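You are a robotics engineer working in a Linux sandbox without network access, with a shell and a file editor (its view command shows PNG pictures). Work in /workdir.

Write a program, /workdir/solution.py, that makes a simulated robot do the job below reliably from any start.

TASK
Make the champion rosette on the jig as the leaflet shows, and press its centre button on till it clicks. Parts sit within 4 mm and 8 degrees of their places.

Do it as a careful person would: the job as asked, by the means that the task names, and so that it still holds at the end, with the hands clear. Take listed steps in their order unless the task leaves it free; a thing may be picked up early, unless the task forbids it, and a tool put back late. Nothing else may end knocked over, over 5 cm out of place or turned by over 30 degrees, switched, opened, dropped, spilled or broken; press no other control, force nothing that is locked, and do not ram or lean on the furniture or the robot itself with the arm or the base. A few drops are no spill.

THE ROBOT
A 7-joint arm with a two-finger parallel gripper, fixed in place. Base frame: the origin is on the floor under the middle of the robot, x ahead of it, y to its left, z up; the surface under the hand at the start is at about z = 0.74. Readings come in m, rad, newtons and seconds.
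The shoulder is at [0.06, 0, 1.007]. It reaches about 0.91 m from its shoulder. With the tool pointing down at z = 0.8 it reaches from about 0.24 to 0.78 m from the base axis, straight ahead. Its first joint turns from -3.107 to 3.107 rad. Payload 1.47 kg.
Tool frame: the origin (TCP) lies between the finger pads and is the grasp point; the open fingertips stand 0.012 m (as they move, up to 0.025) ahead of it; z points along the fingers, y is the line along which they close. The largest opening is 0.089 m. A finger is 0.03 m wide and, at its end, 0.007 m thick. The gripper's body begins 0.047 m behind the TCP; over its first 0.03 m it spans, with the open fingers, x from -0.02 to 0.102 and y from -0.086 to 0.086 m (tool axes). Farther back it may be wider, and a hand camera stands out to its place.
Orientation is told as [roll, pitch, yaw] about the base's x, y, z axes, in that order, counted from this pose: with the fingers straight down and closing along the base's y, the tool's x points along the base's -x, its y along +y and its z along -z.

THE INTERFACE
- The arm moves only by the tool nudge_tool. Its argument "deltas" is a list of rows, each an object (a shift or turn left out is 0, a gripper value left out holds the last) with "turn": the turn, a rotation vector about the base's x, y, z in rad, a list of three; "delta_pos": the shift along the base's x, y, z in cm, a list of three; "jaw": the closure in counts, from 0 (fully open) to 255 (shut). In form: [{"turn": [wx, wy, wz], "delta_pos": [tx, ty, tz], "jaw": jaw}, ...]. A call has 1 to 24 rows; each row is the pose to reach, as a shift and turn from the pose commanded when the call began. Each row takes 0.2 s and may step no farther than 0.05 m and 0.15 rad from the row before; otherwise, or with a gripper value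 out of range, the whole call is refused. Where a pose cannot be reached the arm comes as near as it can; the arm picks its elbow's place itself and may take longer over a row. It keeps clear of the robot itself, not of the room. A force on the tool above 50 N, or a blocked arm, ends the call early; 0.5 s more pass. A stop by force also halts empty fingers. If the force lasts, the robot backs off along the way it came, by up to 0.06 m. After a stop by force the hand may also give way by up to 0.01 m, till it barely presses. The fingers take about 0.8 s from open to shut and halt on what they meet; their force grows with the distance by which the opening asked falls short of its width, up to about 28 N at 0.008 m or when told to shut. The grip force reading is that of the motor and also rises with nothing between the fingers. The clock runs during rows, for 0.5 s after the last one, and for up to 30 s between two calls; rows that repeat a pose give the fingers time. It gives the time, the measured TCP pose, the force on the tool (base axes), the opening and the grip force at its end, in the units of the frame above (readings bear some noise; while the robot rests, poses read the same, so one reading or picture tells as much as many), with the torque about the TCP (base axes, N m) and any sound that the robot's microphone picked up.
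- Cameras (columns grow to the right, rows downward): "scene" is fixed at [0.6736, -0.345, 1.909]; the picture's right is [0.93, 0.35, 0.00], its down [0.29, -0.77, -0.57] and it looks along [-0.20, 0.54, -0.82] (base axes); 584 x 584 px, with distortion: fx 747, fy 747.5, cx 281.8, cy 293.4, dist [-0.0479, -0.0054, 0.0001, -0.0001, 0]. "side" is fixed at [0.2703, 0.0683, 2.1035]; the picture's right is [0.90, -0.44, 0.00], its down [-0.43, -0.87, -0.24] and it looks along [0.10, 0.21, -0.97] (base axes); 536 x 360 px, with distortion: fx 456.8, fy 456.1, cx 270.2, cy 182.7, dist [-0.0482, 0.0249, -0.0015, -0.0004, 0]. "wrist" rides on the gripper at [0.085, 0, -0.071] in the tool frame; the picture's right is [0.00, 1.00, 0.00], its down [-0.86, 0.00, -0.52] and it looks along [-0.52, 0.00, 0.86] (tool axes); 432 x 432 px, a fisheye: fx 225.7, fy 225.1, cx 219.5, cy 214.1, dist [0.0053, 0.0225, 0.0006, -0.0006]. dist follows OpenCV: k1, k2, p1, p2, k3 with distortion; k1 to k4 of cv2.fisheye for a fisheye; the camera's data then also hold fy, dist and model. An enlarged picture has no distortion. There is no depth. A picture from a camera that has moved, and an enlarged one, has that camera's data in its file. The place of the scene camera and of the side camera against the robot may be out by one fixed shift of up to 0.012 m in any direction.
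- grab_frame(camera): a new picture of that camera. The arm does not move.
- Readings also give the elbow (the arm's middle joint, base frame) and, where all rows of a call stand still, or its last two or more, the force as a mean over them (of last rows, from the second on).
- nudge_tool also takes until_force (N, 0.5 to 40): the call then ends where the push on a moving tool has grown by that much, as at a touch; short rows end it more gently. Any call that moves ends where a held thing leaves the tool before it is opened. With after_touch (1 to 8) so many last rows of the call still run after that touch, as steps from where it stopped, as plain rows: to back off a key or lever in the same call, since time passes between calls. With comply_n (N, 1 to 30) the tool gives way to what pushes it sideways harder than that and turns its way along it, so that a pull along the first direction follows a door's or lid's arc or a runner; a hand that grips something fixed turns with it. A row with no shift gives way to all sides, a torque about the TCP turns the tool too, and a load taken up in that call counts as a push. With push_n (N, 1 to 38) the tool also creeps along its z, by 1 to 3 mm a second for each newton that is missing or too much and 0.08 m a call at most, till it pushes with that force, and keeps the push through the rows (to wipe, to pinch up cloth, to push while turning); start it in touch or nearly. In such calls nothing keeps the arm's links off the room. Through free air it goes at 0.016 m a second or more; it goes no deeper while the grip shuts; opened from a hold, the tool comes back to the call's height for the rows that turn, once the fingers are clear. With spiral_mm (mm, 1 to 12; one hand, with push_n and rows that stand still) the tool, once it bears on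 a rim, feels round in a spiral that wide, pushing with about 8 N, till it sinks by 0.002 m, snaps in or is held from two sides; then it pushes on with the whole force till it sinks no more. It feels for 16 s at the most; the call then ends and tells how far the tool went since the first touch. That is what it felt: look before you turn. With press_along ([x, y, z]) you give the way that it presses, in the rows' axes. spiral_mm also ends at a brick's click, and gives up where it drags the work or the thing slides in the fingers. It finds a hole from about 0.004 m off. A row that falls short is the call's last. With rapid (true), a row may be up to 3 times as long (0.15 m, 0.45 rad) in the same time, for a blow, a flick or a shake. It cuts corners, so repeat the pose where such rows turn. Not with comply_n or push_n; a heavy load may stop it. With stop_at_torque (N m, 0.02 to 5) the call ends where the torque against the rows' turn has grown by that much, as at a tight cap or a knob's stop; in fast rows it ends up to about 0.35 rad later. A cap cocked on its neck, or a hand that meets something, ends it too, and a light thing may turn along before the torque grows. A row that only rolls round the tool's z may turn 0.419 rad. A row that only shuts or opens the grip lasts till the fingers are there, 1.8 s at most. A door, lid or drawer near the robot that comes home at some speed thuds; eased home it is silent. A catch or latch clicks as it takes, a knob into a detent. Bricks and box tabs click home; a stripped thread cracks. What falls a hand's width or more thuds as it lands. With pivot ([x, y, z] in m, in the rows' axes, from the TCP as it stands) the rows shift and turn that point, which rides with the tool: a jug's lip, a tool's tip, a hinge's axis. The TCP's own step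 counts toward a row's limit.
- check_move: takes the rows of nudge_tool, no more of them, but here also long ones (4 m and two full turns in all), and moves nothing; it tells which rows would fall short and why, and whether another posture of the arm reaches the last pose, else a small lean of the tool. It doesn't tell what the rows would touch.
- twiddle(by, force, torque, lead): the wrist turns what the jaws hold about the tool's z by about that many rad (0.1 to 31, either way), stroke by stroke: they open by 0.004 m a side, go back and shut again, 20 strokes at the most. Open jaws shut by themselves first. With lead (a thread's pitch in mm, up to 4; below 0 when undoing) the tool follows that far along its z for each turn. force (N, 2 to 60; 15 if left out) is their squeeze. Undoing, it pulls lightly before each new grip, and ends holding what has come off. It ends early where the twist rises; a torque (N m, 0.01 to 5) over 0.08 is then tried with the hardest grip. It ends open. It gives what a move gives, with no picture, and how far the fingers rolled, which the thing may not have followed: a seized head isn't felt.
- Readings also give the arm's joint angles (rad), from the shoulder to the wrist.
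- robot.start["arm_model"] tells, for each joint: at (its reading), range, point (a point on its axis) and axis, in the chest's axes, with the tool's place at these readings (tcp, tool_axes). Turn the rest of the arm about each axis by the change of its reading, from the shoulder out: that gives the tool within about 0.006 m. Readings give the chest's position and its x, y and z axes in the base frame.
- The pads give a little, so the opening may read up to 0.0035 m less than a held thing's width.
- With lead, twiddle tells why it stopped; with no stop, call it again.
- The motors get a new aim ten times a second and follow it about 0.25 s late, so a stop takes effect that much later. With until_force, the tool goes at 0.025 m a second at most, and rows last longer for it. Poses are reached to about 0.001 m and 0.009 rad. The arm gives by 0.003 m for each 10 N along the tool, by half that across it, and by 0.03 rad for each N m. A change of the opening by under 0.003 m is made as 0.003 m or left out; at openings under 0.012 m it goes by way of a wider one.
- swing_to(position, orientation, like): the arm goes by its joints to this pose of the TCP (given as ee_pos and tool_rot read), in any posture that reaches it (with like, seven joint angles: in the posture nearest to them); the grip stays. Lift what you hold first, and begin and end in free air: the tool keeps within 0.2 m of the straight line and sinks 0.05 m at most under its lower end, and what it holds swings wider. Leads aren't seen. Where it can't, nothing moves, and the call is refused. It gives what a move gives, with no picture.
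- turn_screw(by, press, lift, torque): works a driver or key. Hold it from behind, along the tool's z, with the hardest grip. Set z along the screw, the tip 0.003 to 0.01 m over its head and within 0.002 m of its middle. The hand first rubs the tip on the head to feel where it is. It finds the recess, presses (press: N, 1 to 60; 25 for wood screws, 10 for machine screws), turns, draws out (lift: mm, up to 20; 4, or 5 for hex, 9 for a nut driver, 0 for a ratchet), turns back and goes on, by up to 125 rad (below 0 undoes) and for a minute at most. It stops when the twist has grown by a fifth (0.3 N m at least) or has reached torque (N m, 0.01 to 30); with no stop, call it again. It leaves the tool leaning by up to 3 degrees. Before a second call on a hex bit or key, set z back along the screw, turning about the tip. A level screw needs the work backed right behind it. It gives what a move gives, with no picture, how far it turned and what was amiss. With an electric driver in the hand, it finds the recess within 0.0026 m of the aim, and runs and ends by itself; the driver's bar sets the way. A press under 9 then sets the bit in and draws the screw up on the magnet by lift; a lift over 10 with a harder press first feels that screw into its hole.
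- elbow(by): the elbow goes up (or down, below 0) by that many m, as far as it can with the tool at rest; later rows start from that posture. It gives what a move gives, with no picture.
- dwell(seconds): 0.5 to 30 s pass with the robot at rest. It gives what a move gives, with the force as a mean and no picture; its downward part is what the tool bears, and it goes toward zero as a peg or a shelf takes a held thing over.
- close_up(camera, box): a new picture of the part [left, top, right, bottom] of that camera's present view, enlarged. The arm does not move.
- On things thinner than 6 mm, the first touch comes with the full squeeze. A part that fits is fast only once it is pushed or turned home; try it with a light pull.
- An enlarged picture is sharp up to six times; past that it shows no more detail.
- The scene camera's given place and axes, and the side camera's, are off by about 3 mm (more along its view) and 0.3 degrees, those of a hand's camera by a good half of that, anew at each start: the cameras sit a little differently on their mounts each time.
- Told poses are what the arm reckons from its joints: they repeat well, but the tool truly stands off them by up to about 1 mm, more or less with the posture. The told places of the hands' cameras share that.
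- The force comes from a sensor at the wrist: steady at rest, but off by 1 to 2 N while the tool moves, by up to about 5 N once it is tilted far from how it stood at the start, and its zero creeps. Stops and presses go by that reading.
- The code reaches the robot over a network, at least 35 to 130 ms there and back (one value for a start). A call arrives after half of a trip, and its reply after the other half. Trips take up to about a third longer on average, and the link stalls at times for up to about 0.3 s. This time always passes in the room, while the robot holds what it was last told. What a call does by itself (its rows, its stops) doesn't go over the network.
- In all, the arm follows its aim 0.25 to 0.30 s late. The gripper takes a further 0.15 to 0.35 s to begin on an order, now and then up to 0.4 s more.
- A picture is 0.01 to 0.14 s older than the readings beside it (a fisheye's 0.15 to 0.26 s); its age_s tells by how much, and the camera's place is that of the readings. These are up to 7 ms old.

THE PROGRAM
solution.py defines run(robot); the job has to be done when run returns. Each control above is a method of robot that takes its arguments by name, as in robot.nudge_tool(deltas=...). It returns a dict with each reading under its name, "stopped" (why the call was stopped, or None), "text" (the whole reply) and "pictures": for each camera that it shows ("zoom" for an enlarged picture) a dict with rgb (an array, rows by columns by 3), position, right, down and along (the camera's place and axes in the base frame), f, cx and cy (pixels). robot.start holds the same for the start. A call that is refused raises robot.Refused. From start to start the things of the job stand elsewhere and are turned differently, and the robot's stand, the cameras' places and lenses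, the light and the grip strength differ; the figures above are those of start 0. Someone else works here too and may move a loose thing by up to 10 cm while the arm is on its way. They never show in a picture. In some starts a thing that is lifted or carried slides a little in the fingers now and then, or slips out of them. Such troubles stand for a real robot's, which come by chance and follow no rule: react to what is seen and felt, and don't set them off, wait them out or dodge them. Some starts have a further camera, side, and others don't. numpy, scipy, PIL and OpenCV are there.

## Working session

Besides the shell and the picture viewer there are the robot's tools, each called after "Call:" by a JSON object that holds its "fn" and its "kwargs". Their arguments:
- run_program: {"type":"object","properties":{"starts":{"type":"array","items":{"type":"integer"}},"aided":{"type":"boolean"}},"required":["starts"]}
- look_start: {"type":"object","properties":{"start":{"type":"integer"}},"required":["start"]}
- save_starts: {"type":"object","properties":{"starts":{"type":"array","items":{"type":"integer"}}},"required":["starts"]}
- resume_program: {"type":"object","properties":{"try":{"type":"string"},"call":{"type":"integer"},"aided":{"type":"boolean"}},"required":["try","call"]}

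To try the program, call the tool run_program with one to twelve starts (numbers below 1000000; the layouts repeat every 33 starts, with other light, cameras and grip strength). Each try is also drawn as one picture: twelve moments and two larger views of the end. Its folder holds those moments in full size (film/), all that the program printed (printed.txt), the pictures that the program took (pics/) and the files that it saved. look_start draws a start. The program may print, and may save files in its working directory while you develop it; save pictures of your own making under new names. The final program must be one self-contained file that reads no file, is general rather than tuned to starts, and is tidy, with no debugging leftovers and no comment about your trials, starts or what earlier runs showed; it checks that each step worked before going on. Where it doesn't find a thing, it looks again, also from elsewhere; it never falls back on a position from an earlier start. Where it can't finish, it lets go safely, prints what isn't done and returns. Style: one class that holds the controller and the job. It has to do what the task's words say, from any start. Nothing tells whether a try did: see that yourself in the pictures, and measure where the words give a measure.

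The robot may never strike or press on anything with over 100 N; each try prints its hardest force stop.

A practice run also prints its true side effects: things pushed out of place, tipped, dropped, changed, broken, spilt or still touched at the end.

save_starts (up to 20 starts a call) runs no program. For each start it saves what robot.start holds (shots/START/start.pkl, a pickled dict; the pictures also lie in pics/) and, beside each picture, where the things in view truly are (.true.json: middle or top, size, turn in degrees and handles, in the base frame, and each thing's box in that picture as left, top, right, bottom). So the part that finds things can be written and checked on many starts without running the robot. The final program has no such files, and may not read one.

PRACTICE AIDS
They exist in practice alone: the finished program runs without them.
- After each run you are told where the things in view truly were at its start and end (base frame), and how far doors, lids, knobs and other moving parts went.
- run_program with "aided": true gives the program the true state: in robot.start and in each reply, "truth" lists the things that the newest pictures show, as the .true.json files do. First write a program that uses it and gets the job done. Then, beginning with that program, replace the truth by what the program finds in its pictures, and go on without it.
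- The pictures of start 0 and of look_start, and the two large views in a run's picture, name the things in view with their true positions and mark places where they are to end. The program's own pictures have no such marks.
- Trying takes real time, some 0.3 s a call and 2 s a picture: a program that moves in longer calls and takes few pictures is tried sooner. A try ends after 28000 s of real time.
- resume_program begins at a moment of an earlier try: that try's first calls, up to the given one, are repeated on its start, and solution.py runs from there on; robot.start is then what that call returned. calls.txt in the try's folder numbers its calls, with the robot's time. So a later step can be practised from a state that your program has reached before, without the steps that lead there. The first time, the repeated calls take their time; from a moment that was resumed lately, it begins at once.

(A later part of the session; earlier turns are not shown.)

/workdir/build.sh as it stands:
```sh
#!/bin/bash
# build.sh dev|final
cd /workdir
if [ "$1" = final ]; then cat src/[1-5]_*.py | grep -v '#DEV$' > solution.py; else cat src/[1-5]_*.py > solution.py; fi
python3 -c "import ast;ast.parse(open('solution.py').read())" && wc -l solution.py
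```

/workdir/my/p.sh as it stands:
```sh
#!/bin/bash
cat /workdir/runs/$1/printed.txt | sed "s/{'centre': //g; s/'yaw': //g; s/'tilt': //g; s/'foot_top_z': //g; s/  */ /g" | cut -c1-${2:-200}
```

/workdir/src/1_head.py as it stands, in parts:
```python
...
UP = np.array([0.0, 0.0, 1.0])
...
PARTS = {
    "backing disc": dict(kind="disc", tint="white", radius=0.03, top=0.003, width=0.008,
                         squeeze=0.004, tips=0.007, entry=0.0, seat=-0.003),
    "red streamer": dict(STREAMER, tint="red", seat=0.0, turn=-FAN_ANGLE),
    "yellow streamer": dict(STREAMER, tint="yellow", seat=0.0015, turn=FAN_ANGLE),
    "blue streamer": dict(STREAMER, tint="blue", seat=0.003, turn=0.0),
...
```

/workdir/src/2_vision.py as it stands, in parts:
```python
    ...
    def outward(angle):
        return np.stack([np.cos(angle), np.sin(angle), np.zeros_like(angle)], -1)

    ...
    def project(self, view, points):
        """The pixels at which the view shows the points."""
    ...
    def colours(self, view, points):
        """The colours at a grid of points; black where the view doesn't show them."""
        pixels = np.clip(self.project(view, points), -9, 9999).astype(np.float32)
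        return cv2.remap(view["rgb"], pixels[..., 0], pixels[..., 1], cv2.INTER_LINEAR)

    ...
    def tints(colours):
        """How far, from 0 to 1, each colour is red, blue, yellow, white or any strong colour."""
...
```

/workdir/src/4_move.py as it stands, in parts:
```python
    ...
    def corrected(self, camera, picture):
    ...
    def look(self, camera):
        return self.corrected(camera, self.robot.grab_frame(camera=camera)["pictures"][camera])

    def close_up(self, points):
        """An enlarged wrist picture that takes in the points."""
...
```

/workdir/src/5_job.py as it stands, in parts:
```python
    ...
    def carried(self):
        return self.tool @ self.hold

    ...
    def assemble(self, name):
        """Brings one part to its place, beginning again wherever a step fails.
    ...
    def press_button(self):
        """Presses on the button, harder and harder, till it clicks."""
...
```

```bash
cd /workdir && my/p.sh 011_start0 210 | sed -n '17,50p'; sed -n '50,66p' runs/011_start0/calls.txt | cut -c1-250
```

```text
[57.9] measure backing disc held 0.0 0.95 [-0.04 -0.32 0.01 -0. 0. 0. ] 1.0 [-0.04 -0.07 0.31 -0.86 0.67 0. ] [0.466, 0.466, 0.768], -145.0, 1, [0.753, 0.784]}
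[57.9] STARTED backing disc (0, 0)
[59.3] lowered [ 0.36 0.47 0.24 -0.47 0.51 0.06] [-0.5, -0.2, 0.5] True
[62.3] measure backing disc 0.0 1.0 [-0.09 -0.28 0.01 -0. 0. 0. ] 0.967 [ 0.09 0.24 0.05 -0.74 0.24 0. ] [0.466, 0.467, 0.768], -145.0, 0, [0.753, 0.783]}
[62.3] PLACE backing disc [ -0.29 -0.02 0.01 -0. 0. -67.99]
[62.3] red streamer spotted 0.928 [261.96 603.02 752.2 ]
[67.0] near 0.88 [-0.24 -0.01 -0. ]
[67.0] measure red streamer 0.0 1.0 [-0.89 -0.44 -0.04 0. 0. -0.01] 1.0 [-0.08 0. -0.75 0.15 0.31 0. ] [0.219, 0.547, 0.753], -38.0, 0, [0.752, 0.753]}
[74.7] take gap 25.1 3.2 [-0.1, 0.3, 1.3] lean 0.004 turn -22.105 short [-0.59 -0.35 0.54] 
[74.7] measure red streamer held 0.0 1.0 [ 0.08 0.17 -0.04 -0. 0.01 0.22] 1.0 [-0.07 0. -0.48 -0.16 0.36 0. ] [0.219, 0.547, 0.753], -38.0, 0, [0.752, 0.753]}
[79.2] measure red streamer held 0.0 1.0 [ 0.13 0.11 -0.11 0. -0.01 -0.04] 1.0 [-0.12 0.01 -0.77 0.2 0.04 -0.01] [0.403, 0.437, 0.803], -65.0, 1, [0.802, 0.805]}
[81.3] measure red streamer held 0.0 1.0 [ 0.14 0.13 -0.1 0. -0.01 0.03] 1.0 [-0.09 0.01 -0.62 0.42 -0.12 0.01] [0.403, 0.437, 0.788], -65.0, 1, [0.786, 0.789]}
[85.6] tap red streamer [ 0.13 0.11 -2.18] [-0.2, -0.1, 0.5]
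[86.4] measure red streamer held 0.0 1.0 [-0.27 -0.09 -0.09 0. 0. -0.02] 1.0 [-0.12 0.02 -0.77 0.88 0.21 0.01] [0.403, 0.437, 0.784], -65.0, 2, [0.78, 0.788]}
[91.0] tap red streamer [ 0.07 0.08 -2.51] [-0.2, 0.2, 0.5]
[91.8] measure red streamer held 0.0 1.0 [ 0.13 0.09 -0.09 0. -0. 0.04] 1.0 [-0.1 0.02 -0.64 1.03 0.11 0.02] [0.404, 0.438, 0.785], -65.0, 2, [0.781, 0.789]}
[96.3] tap red streamer [-0.2 -0.62 -2.25] [-0.3, -0.2, 0.0]
[97.1] measure red streamer held 0.0 1.0 [ 0.24 -0.07 -0.06 0. -0. -0.06] 1.0 [-0.06 0.02 -0.42 1.05 -0.05 0.01] [0.403, 0.437, 0.784], -65.0, 2, [0.78, 0.788]}
[101.4] tap red streamer [-0.26 -0.57 -2.96] [-0.2, 0.0, 0.4]
[102.2] measure red streamer held 0.0 1.0 [-0.16 0.54 0. 0. -0.01 0.12] 1.0 [ 0.02 0.01 0.16 0.73 -0.29 0.01] [0.403, 0.438, 0.786], -65.0, 2, [0.782, 0.79]}
[106.5] tap red streamer [-0.03 0.53 -2.28] [-0.2, 0.3, 0.3]
[107.3] measure red streamer held 0.0 1.0 [ 0. -0.76 -0.03 0. -0. -0.04] 1.0 [-0.04 0.01 -0.25 0.47 -0.01 0. ] [0.403, 0.436, 0.784], -65.0, 3, [0.779, 0.79]}
[111.7] tap red streamer [-0.15 0.01 -2.81] [-0.4, -0.1, 0.4]
[112.5] measure red streamer held 0.0 1.0 [-0.21 0.03 -0.03 0. -0. 0.07] 1.0 [-0.02 0. -0.16 0.3 -0.04 0.01] [0.404, 0.437, 0.785], -65.0, 2, [0.781, 0.79]}
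[116.8] tap red streamer [-0.35 -0.46 -1.92] [-0.1, 0.0, 0.2]
[117.6] measure red streamer held 0.0 1.0 [ 0.1 0.17 0.01 -0. -0. -0.1 ] 1.0 [ 0.03 -0. 0.18 -0.08 -0.14 -0. ] [0.403, 0.438, 0.785], -65.0, 3, [0.78, 0.789]}
[122.1] tap red streamer [-0.39 0.13 -2.97] [-0.3, 0.0, 0.7]
[122.9] measure red streamer held 0.0 1.0 [-0.04 0.11 -0.05 0. -0.01 0.06] 1.0 [-0.04 0.01 -0.28 0.85 -0.11 0.01] [0.404, 0.438, 0.785], -65.0, 2, [0.782, 0.789]}
[127.5] tap red streamer [-0.12 -0.08 -1.81] [0.0, 0.4, 1.6]
[128.3] measure red streamer held 0.0 1.0 [-0.11 -0.2 0.01 0. -0. -0.05] 1.0 [ 0.02 0. 0.11 0.35 -0.19 0.01] [0.402, 0.436, 0.785], -65.0, 2, [0.78, 0.789]}
[132.9] tap red streamer [-0.65 -0.17 -2.5 ] [-0.3, 0.2, 0.6]
[133.7] measure red streamer held 0.0 1.0 [ 0.14 0.23 -0.01 0. -0.01 0.03] 1.0 [ 0.01 0.01 0.1 0.67 -0.34 0. ] [0.404, 0.438, 0.785], -65.0, 2, [0.781, 0.79]}
[138.2] tap red streamer [-0.25 -0.28 -1.07] [-0.3, 0.0, 0.5]
[139.0] measure red streamer held 0.0 1.0 [ 0.13 -0.25 0.06 0. 0. -0.04] 1.0 [ 0.07 0.01 0.46 1.02 -0.09 0.02] [0.403, 0.436, 0.783], -65.0, 3, [0.778, 0.789]}
50 67.1 s grab_frame
51 67.5 s close_up
52 68.7 s nudge_tool
53 71.1 s nudge_tool
54 72.9 s nudge_tool
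55 74.7 s nudge_tool
56 74.7 s close_up
57 76.8 s nudge_tool
58 79.2 s nudge_tool
59 79.2 s close_up
60 81.3 s nudge_tool
61 81.3 s close_up
62 82.4 s nudge_tool
63 83.2 s nudge_tool
64 85.6 s nudge_tool
65 86.4 s nudge_tool
66 86.4 s close_up
```

```bash
cd /workdir && for s in 010_start1 010_start3 010_start19 010_start29 011_start2 011_start5 011_start8 011_start12 011_start15 011_start18 011_start31; do echo "== $s"; my/p.sh $s 110 | grep -E " tap " | cut -d']' -f2- | sed 's/ tap //' ; done
```

```text
== 010_start1
== 010_start3
== 010_start19
== 010_start29
== 011_start2
backing disc [-0.02 -0.21 -2.32] [0.0, 0.1, 0.2]
red streamer [-0.42 0.44 -4.7 ] [0.0, 0.1, 0.1]
yellow streamer [-0.13 0.45 -4.73] [0.1, -0.4, 0.9]
blue streamer [-0.09 0.4 -5.55] [-0.3, 0.1, 0.2]
blue frill [ 0.51 0.47 -1.56] [-0.2, -0.1, 0.2]
blue frill [-0.16 0.17 -1.76] [0.0, 0.1, 0.2]
blue frill [-0.56 0.07 -4.81] [0.1, 0.3, 0.0]
red frill [-0.51 -0.53 -5.05] [-0.3, 0.5, 0.2]
yellow frill [-0.31 0.05 -5.08] [0.0, 0.2, 0.2]
centre button [ 0.62 -0.59 -0.92] [0.1, 0.2, 0.4]
centre button [-0.81 -0.65 -4.91] [-0.5, 0.3, 0.1]
== 011_start5
backing disc [ 0.76 -0.1 -0.36] [-0.6, 0.9, 0.2]
backing disc [-0. -0.05 -0.75] [-0.4, 0.1, 0.4]
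backing disc [-0.3 -0.04 1.32] [-0.2, -0.1, 0.4]
backing disc [ 0.49 -0.41 -1.38] [0.2, 0.1, 0.7]
backing disc [ 0.78 0.15 -0.97] [-0.1, 0.1, 0.3]
backing disc [ 0.43 0.5 -1.54] [-0.5, 0.2, 0.5]
red streamer [ 0.14 0.24 -5.56] [0.0, -0.1, -0.2]
yellow streamer [ 0.92 -0.08 -5.28] [-0.2, 0.0, 0.1]
blue streamer [-0.69 0.03 -7.05] [-0.1, 0.0, -0.2]
blue frill [ 0.1 0.54 -5. ] [-0.2, 0.0, 0.0]
red frill [ 0.13 0.24 -4.93] [-0.4, 0.3, 0.0]
yellow frill [-0.65 0.27 -5.84] [-0.3, 0.2, -0.2]
centre button [-0.31 0.72 -5.38] [-0.3, 0.3, 0.0]
== 011_start8
backing disc [ 0.25 -0.43 -3.13] [0.4, -0.3, 0.0]
red streamer [-0.18 0.02 -3.57] [0.5, -0.2, 0.4]
yellow streamer [ 0.01 -0.05 -4. ] [0.4, 0.2, 0.9]
blue streamer [-0.62 -0.2 -4.18] [1.4, -0.4, 0.7]
blue frill [ 0.03 0.39 -5.06] [0.7, -0.5, -0.5]
red frill [ 0.27 0.69 -0.42] [0.4, -0.2, 0.3]
red frill [ 0.36 -0.4 -0.41] [0.4, -0.2, 0.3]
red frill [-0.05 -0.32 -5.09] [0.7, 0.0, 0.1]
yellow frill [ 0.16 0.16 -5.4 ] [0.8, -0.1, -0.3]
centre button [-0.3 -0.23 -5.1 ] [0.8, -0.1, -0.4]
== 011_start12
backing disc [ 0.17 -0.08 -2.42] [0.0, 0.5, -0.3]
red streamer [-0.51 0.1 -4.06] [-0.2, 0.1, -0.2]
yellow streamer [ 0.08 0.18 -3.75] [0.0, -0.3, -0.3]
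blue streamer [ 0.23 -0.63 -2.42] [-0.2, -0.5, -0.5]
blue streamer [-0.18 -0.12 -3.04] [-0.4, 0.1, 0.0]
blue frill [-0.49 0.31 -4.73] [-0.4, -0.1, -0.1]
red frill [-0.74 0.39 -5.49] [-0.6, -0.4, -0.2]
yellow frill [-0.1 -0.02 -5.57] [-0.3, -0.4, -0.6]
centre button [ 0.4 0.02 -4.63] [-0.3, 0.4, 0.1]
== 011_start15
backing disc [ 0.52 0.19 -2.3 ] [-0.1, 0.0, 0.5]
red streamer [ 0.07 -0.5 -3.74] [-0.2, -0.3, 0.3]
yellow streamer [ 0.03 -0.2 -5.1 ] [-0.2, 0.0, 0.0]
blue streamer [ 0.48 -0.47 -3.38] [-0.4, 0.1, 0.2]
blue frill [-0.19 0.33 -5.46] [0.0, -0.2, -0.2]
red frill [ 0.49 -0.22 -0.08] [0.1, -0.2, 0.6]
red frill [ 0.01 -0.16 -0.52] [-0.2, 0.0, 0.1]
red frill [-0.1 0.1 -0.24] [0.3, -0.4, 0.5]
red frill [0.31 0.13 0.08] [0.3, -0.4, 0.1]
red frill [ 0.28 0.29 -5.21] [-0.3, -0.6, 0.2]
yellow frill [ 0.37 0.53 -5.29] [0.0, -0.6, 0.2]
centre button [-0.03 -0.5 -1.45] [-0.2, -1.0, 0.8]
centre button [-0.32 -0.19 -0.96] [-0.2, -0.1, 0.3]
centre button [-0.17 -0.06 -0.91] [-0.1, -0.4, 0.4]
centre button [ 0.01 -0.16 -1.42] [-0.2, 0.1, 0.7]
centre button [ 0.23 -0.31 -5.36] [-0.1, -0.8, 0.0]
== 011_start18
backing disc [-0.04 -0.39 -2.34] [-0.1, 0.0, 0.6]
red streamer [-0.2 0. -5.59] [0.1, -0.1, 0.3]
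yellow streamer [-0.03 0.75 -3.42] [0.1, 0.0, 0.3]
blue streamer [ 0.06 -0.16 -4.87] [0.2, -0.1, 0.4]
blue frill [ 0.36 -0.23 -5.04] [0.1, -0.2, 0.1]
red frill [-0.53 -0.46 -5.31] [0.3, -0.2, 0.3]
yellow frill [-0.31 -0.43 -5.34] [0.2, -0.2, 0.3]
centre button [ 0.57 -0.03 1.24] [0.0, -0.1, 1.1]
centre button [0.31 0.1 0.85] [0.2, -0.1, 1.0]
centre button [ 0.1 -0. 0.4] [0.2, 0.0, 1.1]
centre button [0.33 0.52 0.21] [-0.1, 0.0, 1.0]
centre button [ 0.24 0.06 -0.45] [0.1, -0.2, 1.0]
centre button [ 0.57 0.02 -4.78] [0.2, -0.1, 0.8]
== 011_start31
backing disc [ 0.35 0.35 -2.68] [0.3, 0.4, 0.8]
red streamer [ 0.35 -0.19 -3.58] [-0.1, 0.2, 0.3]
red streamer [-0.06 0.35 -2.07] [0.1, 0.1, 0.5]
red streamer [-0.19 0.16 -4.47] [0.0, 0.1, 0.0]
yellow streamer [ 0.31 0.35 -4.22] [0.2, 0.1, 0.0]
blue streamer [-0.21 -0.26 -4.91] [0.0, 0.4, 0.1]
blue frill [-0.1 0.5 -4.64] [-0.2, 0.3, 0.2]
red frill [ 0.08 0.07 -5.1 ] [-0.3, -0.2, -0.1]
yellow frill [-0.26 0.24 -5.27] [0.2, -0.1, -0.1]
centre button [-0.32 0.3 -5.31] [0.0, 0.1, -0.1]
```

```bash
cd /workdir && for s in 010_start1 010_start3 010_start19 010_start29; do echo "== $s"; my/p.sh $s 130 | grep -E "TAIL|lowered|press" ; done; ls runs/011_start12; my/p.sh 011_start12 150 | grep -E "TAIL|lowered|press|tap |PLACE"
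```

```text
== 010_start1
[60.2] lowered [ 0.24 0.56 0.68 0.24 -0.18 0.21] [0.0, 0.1, 0.3] True
[87.9] lowered [-0.72 -0. 7.68 0.06 0.26 0.02] [0.2, -0.2, 0.2] False
[117.3] lowered [-0.5 -0.08 8.61 0.09 -0.02 -0.19] [-0.3, -0.1, 0.2] False
[156.1] lowered [-0.07 -0.46 7.4 0.12 0.08 -0.36] [-0.1, 0.1, 0.5] False
[182.7] lowered [ 0.27 0.69 -0.29 0.58 0.12 -0.19] [-0.1, -0.3, 0.9] True
[217.5] lowered [ 0.06 -0.93 -0.33 0.51 -0.7 -0.08] [-0.2, -0.2, 0.5] True
[245.3] lowered [ 0.39 -0.67 -0.34 -0.26 0.49 -0.08] [-0.3, -0.2, 0.8] True
[271.2] lowered [-0.2 -0.46 -0.82 -0.16 -0.21 0.14] [1.7, 0.0, 1.4] True
[277.1] TAIL red streamer 0.677 -0.0
[277.1] TAIL yellow streamer 0.831 -3.3
[277.1] TAIL blue streamer 0.633 -1.2
[289.6] TAIL red streamer 0.683 3.1
[289.6] TAIL yellow streamer 0.832 0.2
[289.6] TAIL blue streamer 0.623 2.4
[302.5] TAIL red streamer 0.679 1.0
[302.5] TAIL yellow streamer 0.83 -2.0
[302.5] TAIL blue streamer 0.63 0.6
[315.5] TAIL red streamer 0.683 2.4
[315.5] TAIL yellow streamer 0.826 -0.6
[315.5] TAIL blue streamer 0.633 1.8
[328.0] TAIL red streamer 0.69 0.7
[328.0] TAIL yellow streamer 0.832 -2.3
[328.0] TAIL blue streamer 0.629 0.2
[340.2] TAIL red streamer 0.685 2.1
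[340.2] TAIL yellow streamer 0.836 -0.0
[340.2] TAIL blue streamer 0.633 2.3
[351.9] TAIL red streamer 0.677 0.8
[351.9] TAIL yellow streamer 0.83 -2.0
[351.9] TAIL blue streamer 0.643 0.3
[363.9] TAIL red streamer 0.677 1.7
[363.9] TAIL yellow streamer 0.827 -0.5
[363.9] TAIL blue streamer 0.629 1.9
[381.7] press 8 -0.5 [-1.6, -0.2, 8.0] None
[383.3] press 16 -0.8 [-3.5, -2.0, 16.5] None
[384.9] press 22 -2.0 [-4.2, -3.9, 21.6] None
[391.6] TAIL red streamer 0.682 1.5
[391.6] TAIL yellow streamer 0.835 -1.4
[391.6] TAIL blue streamer 0.651 1.0
== 010_start3
[62.3] lowered [-0.3 0.23 0.2 0.15 0.19 0.36] [-0.2, -0.2, 0.4] True
[91.9] lowered [-0.01 -0.19 7.59 0. 0.13 -0.19] [0.1, -0.3, 0.1] False
[121.8] lowered [-0.06 -0.56 8.24 -0.2 0.14 -0.01] [0.0, -0.4, 0.3] False
[150.0] lowered [ 0.08 -0.19 8.98 -0.29 -0.16 -0.24] [0.2, -0.3, 0.1] False
[177.3] lowered [ 0.45 -0.22 -0.6 -0.11 0.08 -0.16] [-0.2, -0.5, 0.7] True
[203.7] lowered [ 0.09 0.4 -0.75 0.12 -0.1 -0.16] [0.2, -0.4, 0.8] True
[231.0] lowered [ 0.21 -0.06 -0.25 -0.3 0.03 0.07] [-0.1, -0.9, 0.9] True
[257.9] lowered [ 0.62 -0.27 -1.02 0.08 -0.21 0.14] [-0.1, -0.4, 3.0] False
[263.2] TAIL red streamer 0.66 0.4
[263.2] TAIL yellow streamer 0.82 0.4
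[263.2] TAIL blue streamer 0.631 -0.1
[270.9] press 8 -0.5 [-0.3, -1.6, 7.6] None
[272.6] press 16 -0.7 [-3.0, -4.8, 15.8] None
[274.2] press 22 -0.9 [-3.0, -4.6, 23.0] None
[275.8] press 28 -2.4 [-3.4, -5.1, 28.0] None
[282.9] TAIL red streamer 0.663 0.4
[282.9] TAIL yellow streamer 0.82 0.3
[282.9] TAIL blue streamer 0.627 -0.0
== 010_start19
[62.8] lowered [-0.18 0.21 0.66 -0.15 -0.01 0.28] [0.3, -0.2, 0.6] True
[91.4] lowered [ 0.43 -0.44 7.18 -0. -0.28 0.06] [0.2, -0.2, -0.1] False
[121.2] lowered [ 0.48 -0.27 7.27 -0.17 0.16 -0.22] [0.0, 0.0, 0.0] False
[149.7] lowered [ 0.5 0.02 5.15 -0.02 -0.24 -0.24] [0.2, -0.2, 0.0] False
[176.1] lowered [ 0.92 0.04 -0.72 0.11 -0.05 -0.24] [0.2, -0.1, 0.6] True
[220.5] lowered [ 1.06 -2.39 2.82 4.8 6.17 0.96] [-3.0, 0.8, 3.2] True
[254.1] lowered [ 1.4 0.19 -1.22 -0.64 -0.02 0.1 ] [0.0, 0.2, 0.4] True
[280.1] lowered [ 0.54 -0.24 -0.22 0.14 0.24 0.06] [0.3, 0.2, 0.7] True
[304.0] lowered [ 1.05 -0.07 -1.04 0.06 -0.24 0.07] [-0.9, -0.1, 3.5] False
[309.2] TAIL red streamer 0.711 1.0
[309.2] TAIL yellow streamer 0.834 0.8
[309.2] TAIL blue streamer 0.657 1.4
[320.5] TAIL red streamer 0.698 -0.0
[320.5] TAIL yellow streamer 0.843 -1.0
[320.5] TAIL blue streamer 0.663 -0.4
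[328.6] press 8 -0.6 [-1.9, -0.2, 8.3] None
[330.2] press 16 -1.1 [-3.8, 0.6, 16.0] None
[331.8] press 22 -2.1 [-5.5, 0.6, 21.5] None
[338.7] TAIL red streamer 0.701 -0.2
[338.7] TAIL yellow streamer 0.838 -1.3
[338.7] TAIL blue streamer 0.65 -0.7
== 010_start29
[58.9] lowered [-0.13 0.73 0.42 0.11 -0.1 -0.06] [0.2, 0.4, 0.5] True
[86.7] lowered [ 0.2 -0.23 8.12 0.17 -0.11 0.05] [0.1, -0.1, 0.2] False
[115.9] lowered [-0.63 0.36 7.6 0. 0.18 -0.01] [0.0, 0.0, 0.4] False
[143.9] lowered [-0.65 -0.43 8.01 -0.23 0.11 -0.32] [0.2, -0.1, 0.3] False
[169.5] lowered [-0. -0.61 -0.24 -0.1 -0.05 -0.11] [-0.1, 0.0, 1.1] True
[195.7] lowered [-0.57 -0.26 -0.63 0.19 0.18 0. ] [0.0, -0.2, 0.9] True
[228.8] lowered [ 0.17 0.62 -0.31 -0.41 0.02 0.29] [0.1, -0.2, 0.9] True
[253.9] lowered [-0.05 0.07 -0.7 0.3 0.01 -0.01] [-0.5, 0.1, 2.3] False
[259.4] TAIL red streamer 0.679 1.6
[259.4] TAIL yellow streamer 0.694 -0.5
[259.4] TAIL blue streamer 0.629 1.2
[272.1] TAIL red streamer 0.677 0.5
[272.1] TAIL yellow streamer 0.729 -1.3
[272.1] TAIL blue streamer 0.639 0.5
[283.2] TAIL red streamer 0.668 0.3
[283.2] TAIL yellow streamer 0.719 -1.2
[283.2] TAIL blue streamer 0.633 0.6
[291.5] press 8 -0.4 [-1.7, -0.9, 7.2] None
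[293.1] press 16 -1.0 [-2.9, -2.1, 15.8] None
[294.7] press 22 -1.0 [-3.2, -3.6, 23.1] None
[296.3] press 28 -2.3 [-2.8, -3.3, 26.2] None
[302.8] TAIL red streamer 0.668 -0.1
[302.8] TAIL yellow streamer 0.729 -1.2
[302.8] TAIL blue streamer 0.639 0.5
calls.txt
film
film.png
pics
printed.txt
solution.py
state.pkl
views.pkl
[59.2] tap backing disc [ 0.17 -0.08 -2.42] [0.0, 0.5, -0.3]
[60.7] lowered [0.13 0.42 0.17 0.43 0.01 0.25] [-0.2, -0.2, -0.3] True
[63.8] PLACE backing disc [ -0.55 0.04 0.08 -0. -0. -74.4 ]
[88.9] tap red streamer [-0.51 0.1 -4.06] [-0.2, 0.1, -0.2]
[91.9] lowered [-0.39 -0.57 7.38 -0. 0.22 0.02] [0.0, -0.3, -0.8] False
[95.0] PLACE red streamer [-0.2 -0.63 -0.05 0. 0. 0.42]
[121.5] tap yellow streamer [ 0.08 0.18 -3.75] [0.0, -0.3, -0.3]
[124.3] lowered [-0.8 0.54 7.11 -0.16 0.5 -0.08] [0.2, 0.2, 0.9] False
[127.4] PLACE yellow streamer [-0.2 0.84 0.03 -3.25 -0.53 0.15]
[152.5] tap blue streamer [ 0.23 -0.63 -2.42] [-0.2, -0.5, -0.5]
[157.9] tap blue streamer [-0.18 -0.12 -3.04] [-0.4, 0.1, 0.0]
[160.6] lowered [-0.67 -0.48 7.04 0. -0.19 -0.17] [-0.6, 0.3, -0.3] False
[163.9] PLACE blue streamer [-0.31 -0.55 -0.02 0. -0.01 0.1 ]
[165.7] TAIL red streamer 0.589 0.7
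[165.7] TAIL yellow streamer 0.603 -0.5
[165.7] TAIL blue streamer 0.599 0.2
[187.4] tap blue frill [-0.49 0.31 -4.73] [-0.4, -0.1, -0.1]
[191.4] lowered [-0.69 -0.23 -0.73 -0.06 -0.02 -0.03] [-0.1, -0.3, 0.7] True
[194.5] PLACE blue frill [ -0.37 0.3 0.01 -0. -0. -37.62]
[217.0] tap red frill [-0.74 0.39 -5.49] [-0.6, -0.4, -0.2]
[220.1] lowered [-0.39 0.39 -0.3 0.01 0.09 -0.15] [-0.7, -0.2, 0.3] True
[223.2] PLACE red frill [ -0.15 1.11 0.02 -0. -0. -35.67]
[247.6] tap yellow frill [-0.1 -0.02 -5.57] [-0.3, -0.4, -0.6]
[250.1] lowered [-0.12 0.25 -0.06 -0.28 0.1 -0.15] [-0.4, 0.3, 0.1] True
[253.4] PLACE yellow frill [ -0.12 -0.02 0.02 0. 0. -18.48]
[277.5] tap centre button [ 0.4 0.02 -4.63] [-0.3, 0.4, 0.1]
[279.3] lowered [ 0.96 0.16 0.35 0.01 0. -0.04] [-0.8, 0.3, 0.7] True
[282.4] PLACE centre button [ 0.31 0.01 0.07 0. 0.01 -1. ]
[290.7] press 8 -0.6 [-1.1, -2.9, 8.9] None
[292.3] press 16 -0.9 [-2.2, -4.7, 16.9] None
[293.9] press 22 -1.1 [-2.5, -5.3, 22.1] None
[295.6] press 28 -2.3 [-2.8, -5.4, 27.7] None
[300.9] PLACE centre button [-0.18 0.35 -0.03 0. 0. 1. ]
[303.1] TAIL red streamer 0.592 -1.1
[303.1] TAIL yellow streamer 0.57 -2.6
[303.1] TAIL blue streamer 0.596 -2.7
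```

```bash
cd /workdir && cat my/resume.py; cat my/exp1.py; cat my/off.py
```

```text
# resume.py run exp.py : solution.py = dev build + saved state + experiment (def exp(m))
import sys,pickle,base64,os
os.system('/workdir/build.sh dev')
st=open(f'/workdir/runs/{sys.argv[1]}/state.pkl','rb').read()
open('/workdir/solution.py','a').write(f'''

def run(robot):
    import pickle, base64
    m = RosetteMaker.__new__(RosetteMaker)
    m.__dict__.update(pickle.loads(base64.b64decode({base64.b64encode(st)!r})))
    m.wrist_view["rgb"] = np.zeros((m.size, m.size, 3), np.float32)
    m.robot, m.views, m.truth = robot, [], {{}}
    m.note(robot.dwell(seconds=0.5)); m.aim = m.tool
    try: exp(m)
    finally: m.dump()

'''+open(sys.argv[2]).read())

def run(robot):
    m = RosetteMaker(robot)
    try:
        m.survey()
        name = "red streamer"
        pose = m.locate(name, None)
        hold = m.take(name, pose)
        m.rise_to(m.aim[2, 3] + 0.04)
        spot = m.jig @ m.pose((0, 0.03, 0))
        m.travel(m.shifted(spot, 0.04 * UP) @ np.linalg.inv(hold))
        m.move(m.shifted(spot, 0.008 * UP) @ np.linalg.inv(hold))
        m.set_gap(0.04)
        for lean, load in ((0, 0.002), (0, 0.004), (0, 0.007), (0.3, 0.0), (0.3, 0.003), (0.7, 0.003)):
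            m.log("=====", lean, load)
            m.rise_to(m.jig[2, 3] + 0.07)
            m.rise_to(m.jig[2, 3] + 0.07)
            spot = m.measure(name, spot)
            grip = m.shifted(m.grip_pose(name, spot, 0, lean), 0.002 * UP)
            m.move(m.shifted(grip, 0.015 * UP), gap=0.036)
            m.move(grip, step=0.001, until_force=2)
            m.log("touch", (m.tool[2, 3] - grip[2, 3]) * 1e3, m.reply["wrist_force"])
            z = m.tool[2, 3]
            m.move(m.shifted(m.aim, -load * UP))
            m.log("load", (m.tool[2, 3] - z) * 1e3, m.reply["wrist_force"], m.reply["stopped"])
            m.set_gap(0.024)
            m.log("gap", m.gap, m.reply["grasp_force"], m.reply["wrist_force"], (m.tool[2, 3] - z) * 1e3)
            m.close_up(m.apply(m.tool, [(0.02, 0.03, 0.025), (-0.02, -0.03, 0.025)]))
            m.move(m.shifted(m.aim, (0.012 + load) * UP), step=0.002)
            m.log("gap", m.gap, m.reply["grasp_force"], m.reply["wrist_force"], (m.tool[2, 3] - z) * 1e3)
            m.measure(name, m.shifted(spot, 0.012 * UP), True)
            m.move(m.shifted(m.aim, -0.02 * UP), step=0.002, until_force=2)
            m.move(m.shifted(m.aim, 0.002 * UP))
            m.set_gap(0.04)
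        m.rise_to(m.jig[2, 3] + 0.08)
    finally:
        m.dump()
import sys,pickle,numpy as np,importlib
sys.path.insert(0,'/workdir')
import solution as S
np.set_printoptions(suppress=True,precision=2,linewidth=200)
M=S.RosetteMaker.__new__(S.RosetteMaker); M.reply={}; M.placed={}; M.table_z=0.74; M.truth={}; M.views=[]
def load(run):
    V=pickle.load(open(f'/workdir/runs/{run}/views.pkl','rb'))
    for v in V: v['raw']=v['rgb']; v['rgb']=np.float32(v['rgb'])*v['gain']
    return V
```

```bash
cd /workdir
grep -n "165.7" runs/011_start12/calls.txt
cat > my/exp2.py <<'E'
def spy(m, tag):
    cam = "scene"
    if not hasattr(m, "sv"): m.sv = m.look(cam)
    heading = m.heading(m.jig)
    angles = np.radians(np.arange(-40, 40, 0.05))
    radii = 0.13 + np.linspace(-0.012, 0.012, 15)[:, None, None]
    band = m.jig[:3, 3] + 0.002 * UP - radii * m.outward(heading + angles)
    px = m.project(m.sv, band).reshape(-1, 2)
    c = (px.min(0) + px.max(0)) / 2; h = np.ptp(px, axis=0).max() / 2 + 5
    v = m.corrected(cam, m.robot.close_up(camera=cam, box=[int(x) for x in (*(c - h), *(c + h))])["pictures"]["zoom"])
    t = m.tints(m.colours(v, band))
    out = []
    for k, a in (("red", -20), ("yellow", 20), ("blue", 0)):
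        w = t[k].mean(0) * (np.abs(np.degrees(angles) - a) < 12)
        out.append((w @ np.degrees(angles)) / (w.sum() + 1e-9) - a)
    print("SPY", tag, np.round(out, 2), np.round(np.degrees(m.heading(m.tool)), 2), np.round((m.tool[:3, 3] - m.jig[:3, 3]) * 1e3, 1), m.reply["wrist_force"], round(m.gap * 1e3, 1))

def exp(m):
    m.clicked = False
    m.log = lambda *a: None
    for n in list(PARTS)[4:]: m.placed.pop(n)
    orig = m.follow
    def follow(*a, **k):
        r = orig(*a, **k)
        if np.linalg.norm((m.tool - m.jig)[:2, 3]) < 0.03 and m.tool[2, 3] - m.jig[2, 3] < 0.11: spy(m, str(m.held))
        return r
    m.follow = follow
    spy(m, "start")
    try:
        for n in list(PARTS)[4:]: m.assemble(n)
        m.press_button()
    finally:
        del m.follow, m.log, m.sv
E
python3 my/resume.py 011_start12 my/exp2.py
```

```text
121:121 165.7 s nudge_tool
122:122 165.7 s grab_frame
1196 solution.py
```

Call:
{"fn": "resume_program", "kwargs": {"try": "011_start12", "call": 121}}

```text
start 12: the program ran to its end; ended at 306 s after 147 calls; force stops 0; side effects: none; picture: runs/012_start12/film.png
truly, at the start (base frame, m): backing disc middle [0.21, 0.535, 0.755], turned 154.0 degrees; red streamer middle [0.252, 0.708, 0.753], turned -50.0 degrees; yellow streamer middle [0.217, 0.75, 0.753], turned -50.0 degrees; blue streamer middle [0.287, 0.665, 0.753], turned -50.0 degrees; blue frill middle [0.587, 0.407, 0.749], turned -12.0 degrees; red frill middle [0.458, 0.283, 0.748], turned 28.0 degrees; yellow frill middle [0.551, 0.164, 0.746], turned 159.0 degrees; centre button middle [0.676, 0.302, 0.747], turned 32.0 degrees
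truly, at the end (base frame, m): red streamer middle [0.368, 0.473, 0.757], turned -65.0 degrees; yellow streamer middle [0.4, 0.44, 0.758], turned -26.0 degrees; blue streamer middle [0.381, 0.454, 0.759], turned -46.0 degrees; blue frill middle [0.431, 0.502, 0.77], turned -7.0 degrees; red frill middle [0.431, 0.502, 0.771], turned 35.0 degrees; yellow frill middle [0.431, 0.502, 0.773], turned -175.0 degrees; centre button middle [0.431, 0.502, 0.779], turned -44.0 degrees; rosette leaflet middle [0.657, 0.63, 0.873], turned -43.0 degrees; streamer rest middle [0.247, 0.704, 0.746], turned -50.0 degrees
rill [ 0.54 -0.28 -0.55] 44.9 [ 1.2  0.2 56.5] [-1.0, -0.1, 0.3] 23.7
SPY red frill [ 0.54 -0.29 -0.55] 45.01 [ 0.5  0.1 55.6] [-0.9, -0.1, -0.1] 23.7
SPY red frill [ 0.54 -0.29 -0.55] 44.9 [ 0.7  0.  48.2] [-0.7, -0.1, -0.2] 23.7
SPY red frill [ 0.51 -0.45 -0.63] 45.01 [ 0.2  0.2 37.7] [-0.2, -0.3, 0.2] 23.7
SPY None [ 0.54 -0.41 -0.57] 45.01 [ 0.2  0.2 37.6] [-0.2, -0.4, -0.3] 33.9
SPY None [ 0.55 -0.41 -0.57] 45.01 [ 0.4  0.4 87.3] [-0.3, 0.0, 0.0] 33.9
SPY yellow frill [ 0.55 -0.41 -0.57] 45.13 [-1.1  0.8 70. ] [-1.1, 0.1, -0.5] 31.7
SPY yellow frill [ 0.55 -0.41 -0.57] 45.01 [-0.5  1.  56.8] [-0.3, -0.4, -0.1] 31.7
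SPY yellow frill [ 0.54 -0.41 -0.57] 45.01 [-0.   0.1 56. ] [0.1, -0.3, -0.3] 31.7
SPY yellow frill [ 0.54 -0.41 -0.57] 45.01 [-0.  -0.1 55. ] [-0.4, 0.0, 0.1] 31.7
SPY yellow frill [ 0.55 -0.41 -0.57] 45.01 [-0.   0.1 48.3] [0.2, 0.1, -0.3] 31.7
SPY yellow frill [-0.75 -1.4  -1.8 ] 45.01 [ 0.2  0.2 41. ] [-0.6, -0.3, 0.6] 31.7
SPY None [-0.75 -1.34 -1.71] 45.01 [ 0.2  0.2 41. ] [-0.2, 0.0, 0.1] 41.9
SPY None [-0.76 -1.35 -1.71] 45.13 [-0.1 -0.4 90.8] [-0.4, 0.1, -0.2] 41.9
SPY centre button [-0.76 -1.35 -1.71] -0.66 [ 0.2 -1.1 68.4] [-0.2, 0.0, -0.4] 41.3
SPY centre button [-0.76 -1.35 -1.71] -0.66 [ 0.9 -1.1 55.1] [-0.3, 0.1, 0.0] 41.3
SPY centre button [-0.76 -1.35 -1.71] -0.66 [ 1.  -1.1 54.3] [-0.3, 0.3, -0.3] 41.3
SPY centre button [-0.75 -1.35 -1.71] -0.61 [ 0.6 -0.1 53.5] [-0.7, 0.3, -0.2] 41.3
SPY centre button [-0.84 -1.33 -1.9 ] -0.72 [ 0.9 -0.1 46.6] [-0.1, 0.5, 0.2] 41.3
SPY centre button [-1.   -1.6  -2.11] -1.81 [ 1.  -0.4 46.1] [0.1, 0.1, 0.9] 41.3
SPY None [-0.99 -1.6  -2.09] -1.81 [ 1.  -0.4 46.1] [0.0, 0.1, 0.1] 50.9
SPY None [-1.  -1.6 -2.1] -1.7 [ 1.1  0.1 95.6] [0.0, 0.2, -0.4] 50.9
SPY None [-0.99 -1.59 -2.1 ] 53.66 [ 0.3  0.4 79.3] [-0.6, -0.2, -0.5] 2.9
SPY None [-1.   -1.59 -2.1 ] 53.61 [ 0.1  0.3 61. ] [-0.4, 0.1, 0.1] 2.9
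SPY None [-1.29 -1.9  -2.4 ] 53.61 [-0.1  0.9 56.2] [-0.5, 0.3, 0.7] 0.0
SPY None [-1.36 -1.98 -2.53] 53.61 [ 1.3  2.2 55.7] [-0.9, -0.1, 7.8] 0.0
SPY None [-1.43 -1.99 -2.6 ] 53.61 [ 1.5  2.6 55.3] [-2.3, -2.4, 17.0] 0.0
SPY None [-1.41 -1.93 -2.59] 53.61 [ 1.5  3.  55. ] [-2.9, -4.6, 22.4] 0.0
SPY None [-1.4  -1.9  -2.57] 53.61 [ 0.9  2.4 53.9] [-3.2, -5.4, 27.3] 0.0
SPY None [-0.82 -1.76 -2.06] 53.61 [-1.4 -1.6 73.6] [-0.7, -0.2, -0.1] 4.0
SPY None [-0.83 -1.76 -2.06] 53.61 [ -1.8  -1.5 100. ] [-0.3, 0.4, -0.4] 4.0
SPY None [-0.82 -1.76 -2.06] 53.61 [ -1.8  -1.6 100. ] [-0.5, 0.4, -0.4] 59.5
```

```bash
cd /workdir && head -20 runs/012_start12/printed.txt
```

```text
SPY start [ 2.45 -0.27  0.13] 44.9 [-126.9 -128.3   99. ] [-0.2, 0.1, -0.4] 88.8
SPY blue frill [ 0.57 -0.17  0.02] 45.13 [-1.4 -0.8 72.1] [-0.5, -0.6, -0.5] 15.7
SPY blue frill [ 0.58 -0.16  0.02] 45.01 [-0.9 -0.9 63. ] [-0.3, -0.3, -0.3] 15.7
SPY blue frill [ 0.57 -0.16  0.02] 45.01 [-0.9 -0.9 62.1] [-0.5, -0.7, -0.1] 15.7
SPY blue frill [ 0.57 -0.16  0.02] 45.01 [-0.8 -1.  61.2] [-0.2, -0.1, -0.5] 15.7
SPY blue frill [ 0.57 -0.16  0.02] 45.01 [-0.5 -1.1 54. ] [-0.5, 0.0, -0.3] 15.7
SPY blue frill [ 0.51 -0.34 -0.55] 45.01 [-0.3 -0.2 35.7] [-0.6, -0.4, 0.1] 15.7
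SPY None [ 0.54 -0.29 -0.55] 45.01 [-0.3 -0.2 35.7] [-0.4, 0.0, -0.1] 25.9
SPY None [ 0.54 -0.29 -0.55] 45.01 [-0.7 -0.6 85.9] [-0.4, -0.2, -0.3] 25.9
SPY red frill [ 0.54 -0.28 -0.55] 45.01 [-0.  -0.1 70.2] [-0.7, -0.3, -0.5] 23.7
SPY red frill [ 0.54 -0.29 -0.55] 44.9 [ 0.2 -0.2 57.3] [-0.4, 0.0, -0.3] 23.7
SPY red frill [ 0.54 -0.28 -0.55] 44.9 [ 1.2  0.2 56.5] [-1.0, -0.1, 0.3] 23.7
SPY red frill [ 0.54 -0.29 -0.55] 45.01 [ 0.5  0.1 55.6] [-0.9, -0.1, -0.1] 23.7
SPY red frill [ 0.54 -0.29 -0.55] 44.9 [ 0.7  0.  48.2] [-0.7, -0.1, -0.2] 23.7
SPY red frill [ 0.51 -0.45 -0.63] 45.01 [ 0.2  0.2 37.7] [-0.2, -0.3, 0.2] 23.7
SPY None [ 0.54 -0.41 -0.57] 45.01 [ 0.2  0.2 37.6] [-0.2, -0.4, -0.3] 33.9
SPY None [ 0.55 -0.41 -0.57] 45.01 [ 0.4  0.4 87.3] [-0.3, 0.0, 0.0] 33.9
SPY yellow frill [ 0.55 -0.41 -0.57] 45.13 [-1.1  0.8 70. ] [-1.1, 0.1, -0.5] 31.7
SPY yellow frill [ 0.55 -0.41 -0.57] 45.01 [-0.5  1.  56.8] [-0.3, -0.4, -0.1] 31.7
SPY yellow frill [ 0.54 -0.41 -0.57] 45.01 [-0.   0.1 56. ] [0.1, -0.3, -0.3] 31.7
```

```bash
cd /workdir && my/p.sh 011_start5 210 | grep "backing disc"; my/p.sh 011_start5 210 | grep -B6 -A6 "Trying"; my/p.sh 011_start18 210 | grep "centre button"
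```

```text
[35.8] backing disc spotted 0.987 [364.32 779.79 739.9 ]
[39.8] measure backing disc 0.0 0.949 [ 0.06 -0.08 0.17 -0. 0. 0. ] 1.0 [ 0.08 0.18 1.11 -0.08 0.13 -0. ] [0.362, 0.779, 0.755], -98.0, 0, [0.74, 0.77]}
[47.2] measure backing disc held 0.0 1.0 [ 0.35 -0.06 0.07 -0. 0. -0. ] 1.0 [ 0. 0.02 0.59 -0.14 0.16 -0. ] [0.363, 0.779, 0.755], -98.0, 0, [0.74, 0.77]}
[51.9] measure backing disc held 0.0 0.828 [ 1.52 0.18 0.05 -0. 0. -0. ] 0.966 [ -0.03 0.11 0.77 -4.71 -10.16 -0. ] [0.468, 0.536, 0.811], -122.0, 0, [0.796, 0.826]}
[55.4] measure backing disc held 0.0 0.828 [-1.44 0.11 0.02 0. 0. 0. ] 1.0 [-0.03 -0.08 0.01 3.5 7.61 -0. ] [0.467, 0.534, 0.774], -122.0, 11, [0.752, 0.796]}
[59.3] tap backing disc [ 0.76 -0.1 -0.36] [-0.6, 0.9, 0.2]
[60.1] measure backing disc held 0.0 1.0 [ 0.14 -0.01 0.07 -0. 0. 0. ] 1.0 [ 0.05 -0.01 0.55 0.43 0.4 0. ] [0.467, 0.536, 0.773], -122.0, 3, [0.756, 0.79]}
[63.9] tap backing disc [-0. -0.05 -0.75] [-0.4, 0.1, 0.4]
[64.6] measure backing disc held 0.0 1.0 [ 0.21 -0.26 0.06 -0. 0. 0. ] 1.0 [ 0.08 -0.01 0.34 1.01 3.2 0. ] [0.467, 0.536, 0.773], -122.0, 3, [0.756, 0.789]}
[67.9] tap backing disc [-0.3 -0.04 1.32] [-0.2, -0.1, 0.4]
[68.7] measure backing disc held 0.0 1.0 [-0.15 0.13 0.01 0. -0. 0. ] 1.0 [-0.02 -0.03 0.37 0.96 -0.76 0. ] [0.466, 0.536, 0.773], -122.0, 0, [0.758, 0.788]}
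[72.7] tap backing disc [ 0.49 -0.41 -1.38] [0.2, 0.1, 0.7]
[73.5] measure backing disc held 0.0 1.0 [-0.02 -0.18 -0.02 0. -0. -0. ] 1.0 [-0.01 -0. -0.14 -0.25 -0.37 0. ] [0.466, 0.537, 0.772], -122.0, 1, [0.757, 0.787]}
[77.1] tap backing disc [ 0.78 0.15 -0.97] [-0.1, 0.1, 0.3]
[77.9] measure backing disc held 0.0 1.0 [-0.19 0.47 -0.04 0. -0. 0. ] 1.0 [-0.04 -0.04 0.05 0.62 -1.52 -0. ] [0.466, 0.537, 0.773], -122.0, 1, [0.757, 0.788]}
[81.8] tap backing disc [ 0.43 0.5 -1.54] [-0.5, 0.2, 0.5]
[81.8] measure backing disc held 0.0 1.0 [ 0.06 -0.09 -0.06 0. -0. 0. ] 1.0 [-0.03 -0.03 -0.28 0.34 -0.76 0. ] [0.467, 0.537, 0.768], -122.0, 0, [0.753, 0.783]}
[81.8] STARTED backing disc (0.35, -0.6)
[86.4] measure backing disc 0.0 0.955 [-0.18 0.07 0.05 -0. 0. 0. ] 0.0 [ 0. 0. 0. 0. -0. 0.] [0.467, 0.537, 0.768], -122.0, 0, [0.753, 0.783]}
[86.4] PLACE backing disc [ 0. 0.19 0.05 -0. 0. -69.02]
[147.6] blue streamer spotted 0.752 [295.77 563.48 751.9 ]
[153.1] near 0.792 [-2.74 0.77 -0. ]
[153.1] measure blue streamer 0.0 1.0 [-0.79 -0.09 -0.03 -0. 0. 0.05] 1.0 [-0.07 0. -0.54 -0.17 0.26 -0. ] [0.226, 0.543, 0.753], -72.0, 0, [0.752, 0.753]}
[161.2] take gap 25.2 2.9 [-0.3, -0.8, 2.5] lean 0.003 turn -55.103 short [0.41 0.31 0.83] 
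[161.2] measure blue streamer held 0.0 1.0 [ 0.25 0.04 -0.03 0. 0.01 0.04] 1.0 [-0.05 0. -0.3 0.19 0.22 0. ] [0.226, 0.543, 0.753], -72.0, 0, [0.752, 0.753]}
[163.2] EXTRA {'stopped': 'stopped in row 7: the held thing left the tool; the commanded pose is now the measured one'}
Trying the blue streamer again: the blue streamer did not come up with the hand.
[165.8] measure blue streamer 0.0 0.206 [ 1.81 -4.54 -0. -0. -0. 0.05] 1.0 [ -2.79 4.08 -50.07 3.39 0.93 -0.01] [0.227, 0.541, 0.753], -72.0, 0, [0.752, 0.753]}
[165.8] PLACE blue streamer [-105.92 141. -6.83 3.54 0.14 -26.81]
[173.4] take gap 25.2 3.0 [-0.5, 0.5, 1.4] lean 3.515 turn -54.864 short [0.44 0.58 0.71] 
[173.4] measure blue streamer held 0.0 0.978 [ 0.11 0.63 -0.13 -0. -0.02 0.06] 1.0 [-0.08 -0.04 -0.46 -2.61 -0.75 -0.09] [0.227, 0.542, 0.753], -72.0, 0, [0.752, 0.754]}
[177.6] measure blue streamer held 0.0 0.927 [ 0.05 -0.08 -0.17 -0. -0.02 0.05] 1.0 [-0.13 -0.05 -0.8 -3.01 -0.96 -0.16] [0.419, 0.488, 0.802], -45.0, 4, [0.799, 0.805]}
[179.6] measure blue streamer held 0.0 0.986 [ 0.19 -0.1 0. -0. 0. -0.01] 0.986 [-0.01 0. -0.04 -0.18 0.11 0.01] [0.419, 0.489, 0.788], -45.0, 1, [0.787, 0.789]}
[244.4] centre button spotted 0.789 [522. 170.3 740.1]
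[248.2] measure centre button 0.0 1.0 [ 0.45 -1.16 -0.03 -0. -0. 0. ] 1.0 [-0.22 -0.07 -0.35 -0.16 0. 0. ] [0.518, 0.173, 0.747], 43.0, 0, [0.74, 0.753]}
[257.3] measure centre button held 0.0 1.0 [ 0.07 0.18 -0.07 -0.01 0. 0. ] 1.0 [-0.2 0.18 -0.27 -0.15 0.17 0. ] [0.517, 0.173, 0.747], 43.0, 0, [0.74, 0.754]}
[262.7] measure centre button held 0.0 1.0 [ 1.7 -2.4 -0.58 -0.03 -0.02 0. ] 0.528 [ 6.82 -8.76 10.21 -7.5 -4.07 0. ] [0.502, 0.502, 0.8], -49.0, 0, [0.793, 0.807]}
[264.7] measure centre button held 0.0 1.0 [-0.06 0.3 -0.54 -0.02 -0.02 0. ] 0.569 [ 7.81 -8.08 10.39 -4.8 -6.92 -0. ] [0.499, 0.502, 0.787], -46.0, 0, [0.78, 0.794]}
[268.3] tap centre button [ 0.57 -0.03 1.24] [0.0, -0.1, 1.1]
[269.1] measure centre button held 0.0 1.0 [-0.39 0.71 -0.44 -0.02 -0.01 -0. ] 0.694 [ 4.72 -3.47 5.2 -3.49 -1.56 0. ] [0.5, 0.502, 0.787], -46.0, 1, [0.78, 0.794]}
[272.7] tap centre button [0.31 0.1 0.85] [0.2, -0.1, 1.0]
[273.5] measure centre button held 0.0 1.0 [-0.21 -0.01 -0.44 -0.02 -0.01 0. ] 0.694 [ 4.59 -3.6 5.06 -3.89 -0.78 0. ] [0.501, 0.502, 0.787], -46.0, 1, [0.78, 0.794]}
[277.0] tap centre button [ 0.1 -0. 0.4] [0.2, 0.0, 1.1]
[277.8] measure centre button held 0.0 1.0 [-0.22 0.28 -0.29 -0.02 -0.01 -0. ] 0.694 [ 5.21 -4.04 5.94 -3.61 -1.43 -0. ] [0.5, 0.502, 0.787], -46.0, 0, [0.78, 0.794]}
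[281.6] tap centre button [0.33 0.52 0.21] [-0.1, 0.0, 1.0]
[282.4] measure centre button held 0.0 1.0 [-0.1 0.23 -0.28 -0.02 -0.01 0. ] 0.528 [ 8.62 -9.32 11.86 -6.31 -5.72 -0. ] [0.501, 0.502, 0.787], -46.0, 0, [0.78, 0.794]}
[286.3] tap centre button [ 0.24 0.06 -0.45] [0.1, -0.2, 1.0]
[287.1] measure centre button held 0.0 1.0 [-0.26 -0.09 -0.23 -0.02 -0. 0. ] 0.708 [ 5.46 -4.29 6.31 -3.66 -1.57 0. ] [0.501, 0.501, 0.788], -46.0, 1, [0.781, 0.795]}
[291.6] tap centre button [ 0.57 0.02 -4.78] [0.2, -0.1, 0.8]
[291.6] measure centre button held 0.0 1.0 [-0.08 0.32 -0.18 -0.01 0. -0. ] 0.694 [ 5.36 -4.42 6.23 -3.86 -0.76 -0. ] [0.502, 0.501, 0.781], -46.0, 1, [0.773, 0.788]}
[291.6] STARTED centre button (0.35, -0.6)
[296.5] measure centre button 0.0 1.0 [-0.31 -0.81 -0.03 -0. 0. 0. ] 1.0 [-0.16 0.14 -0.33 -0.04 0.11 -0. ] [0.502, 0.502, 0.781], -46.0, 0, [0.774, 0.787]}
[296.5] PLACE centre button [-0.31 -0.81 -0.03 -0. 0. -1. ]
[314.9] measure centre button 0.0 1.0 [ 0.35 0.35 -0.11 -0. -0.01 0. ] 1.0 [-0.72 -0.13 -1.26 -0.13 -0.02 -0. ] [0.502, 0.502, 0.779], -45.0, 0, [0.773, 0.786]}
[314.9] PLACE centre button [ 0.05 -0.46 -0.14 -0. -0.01 1. ]
```

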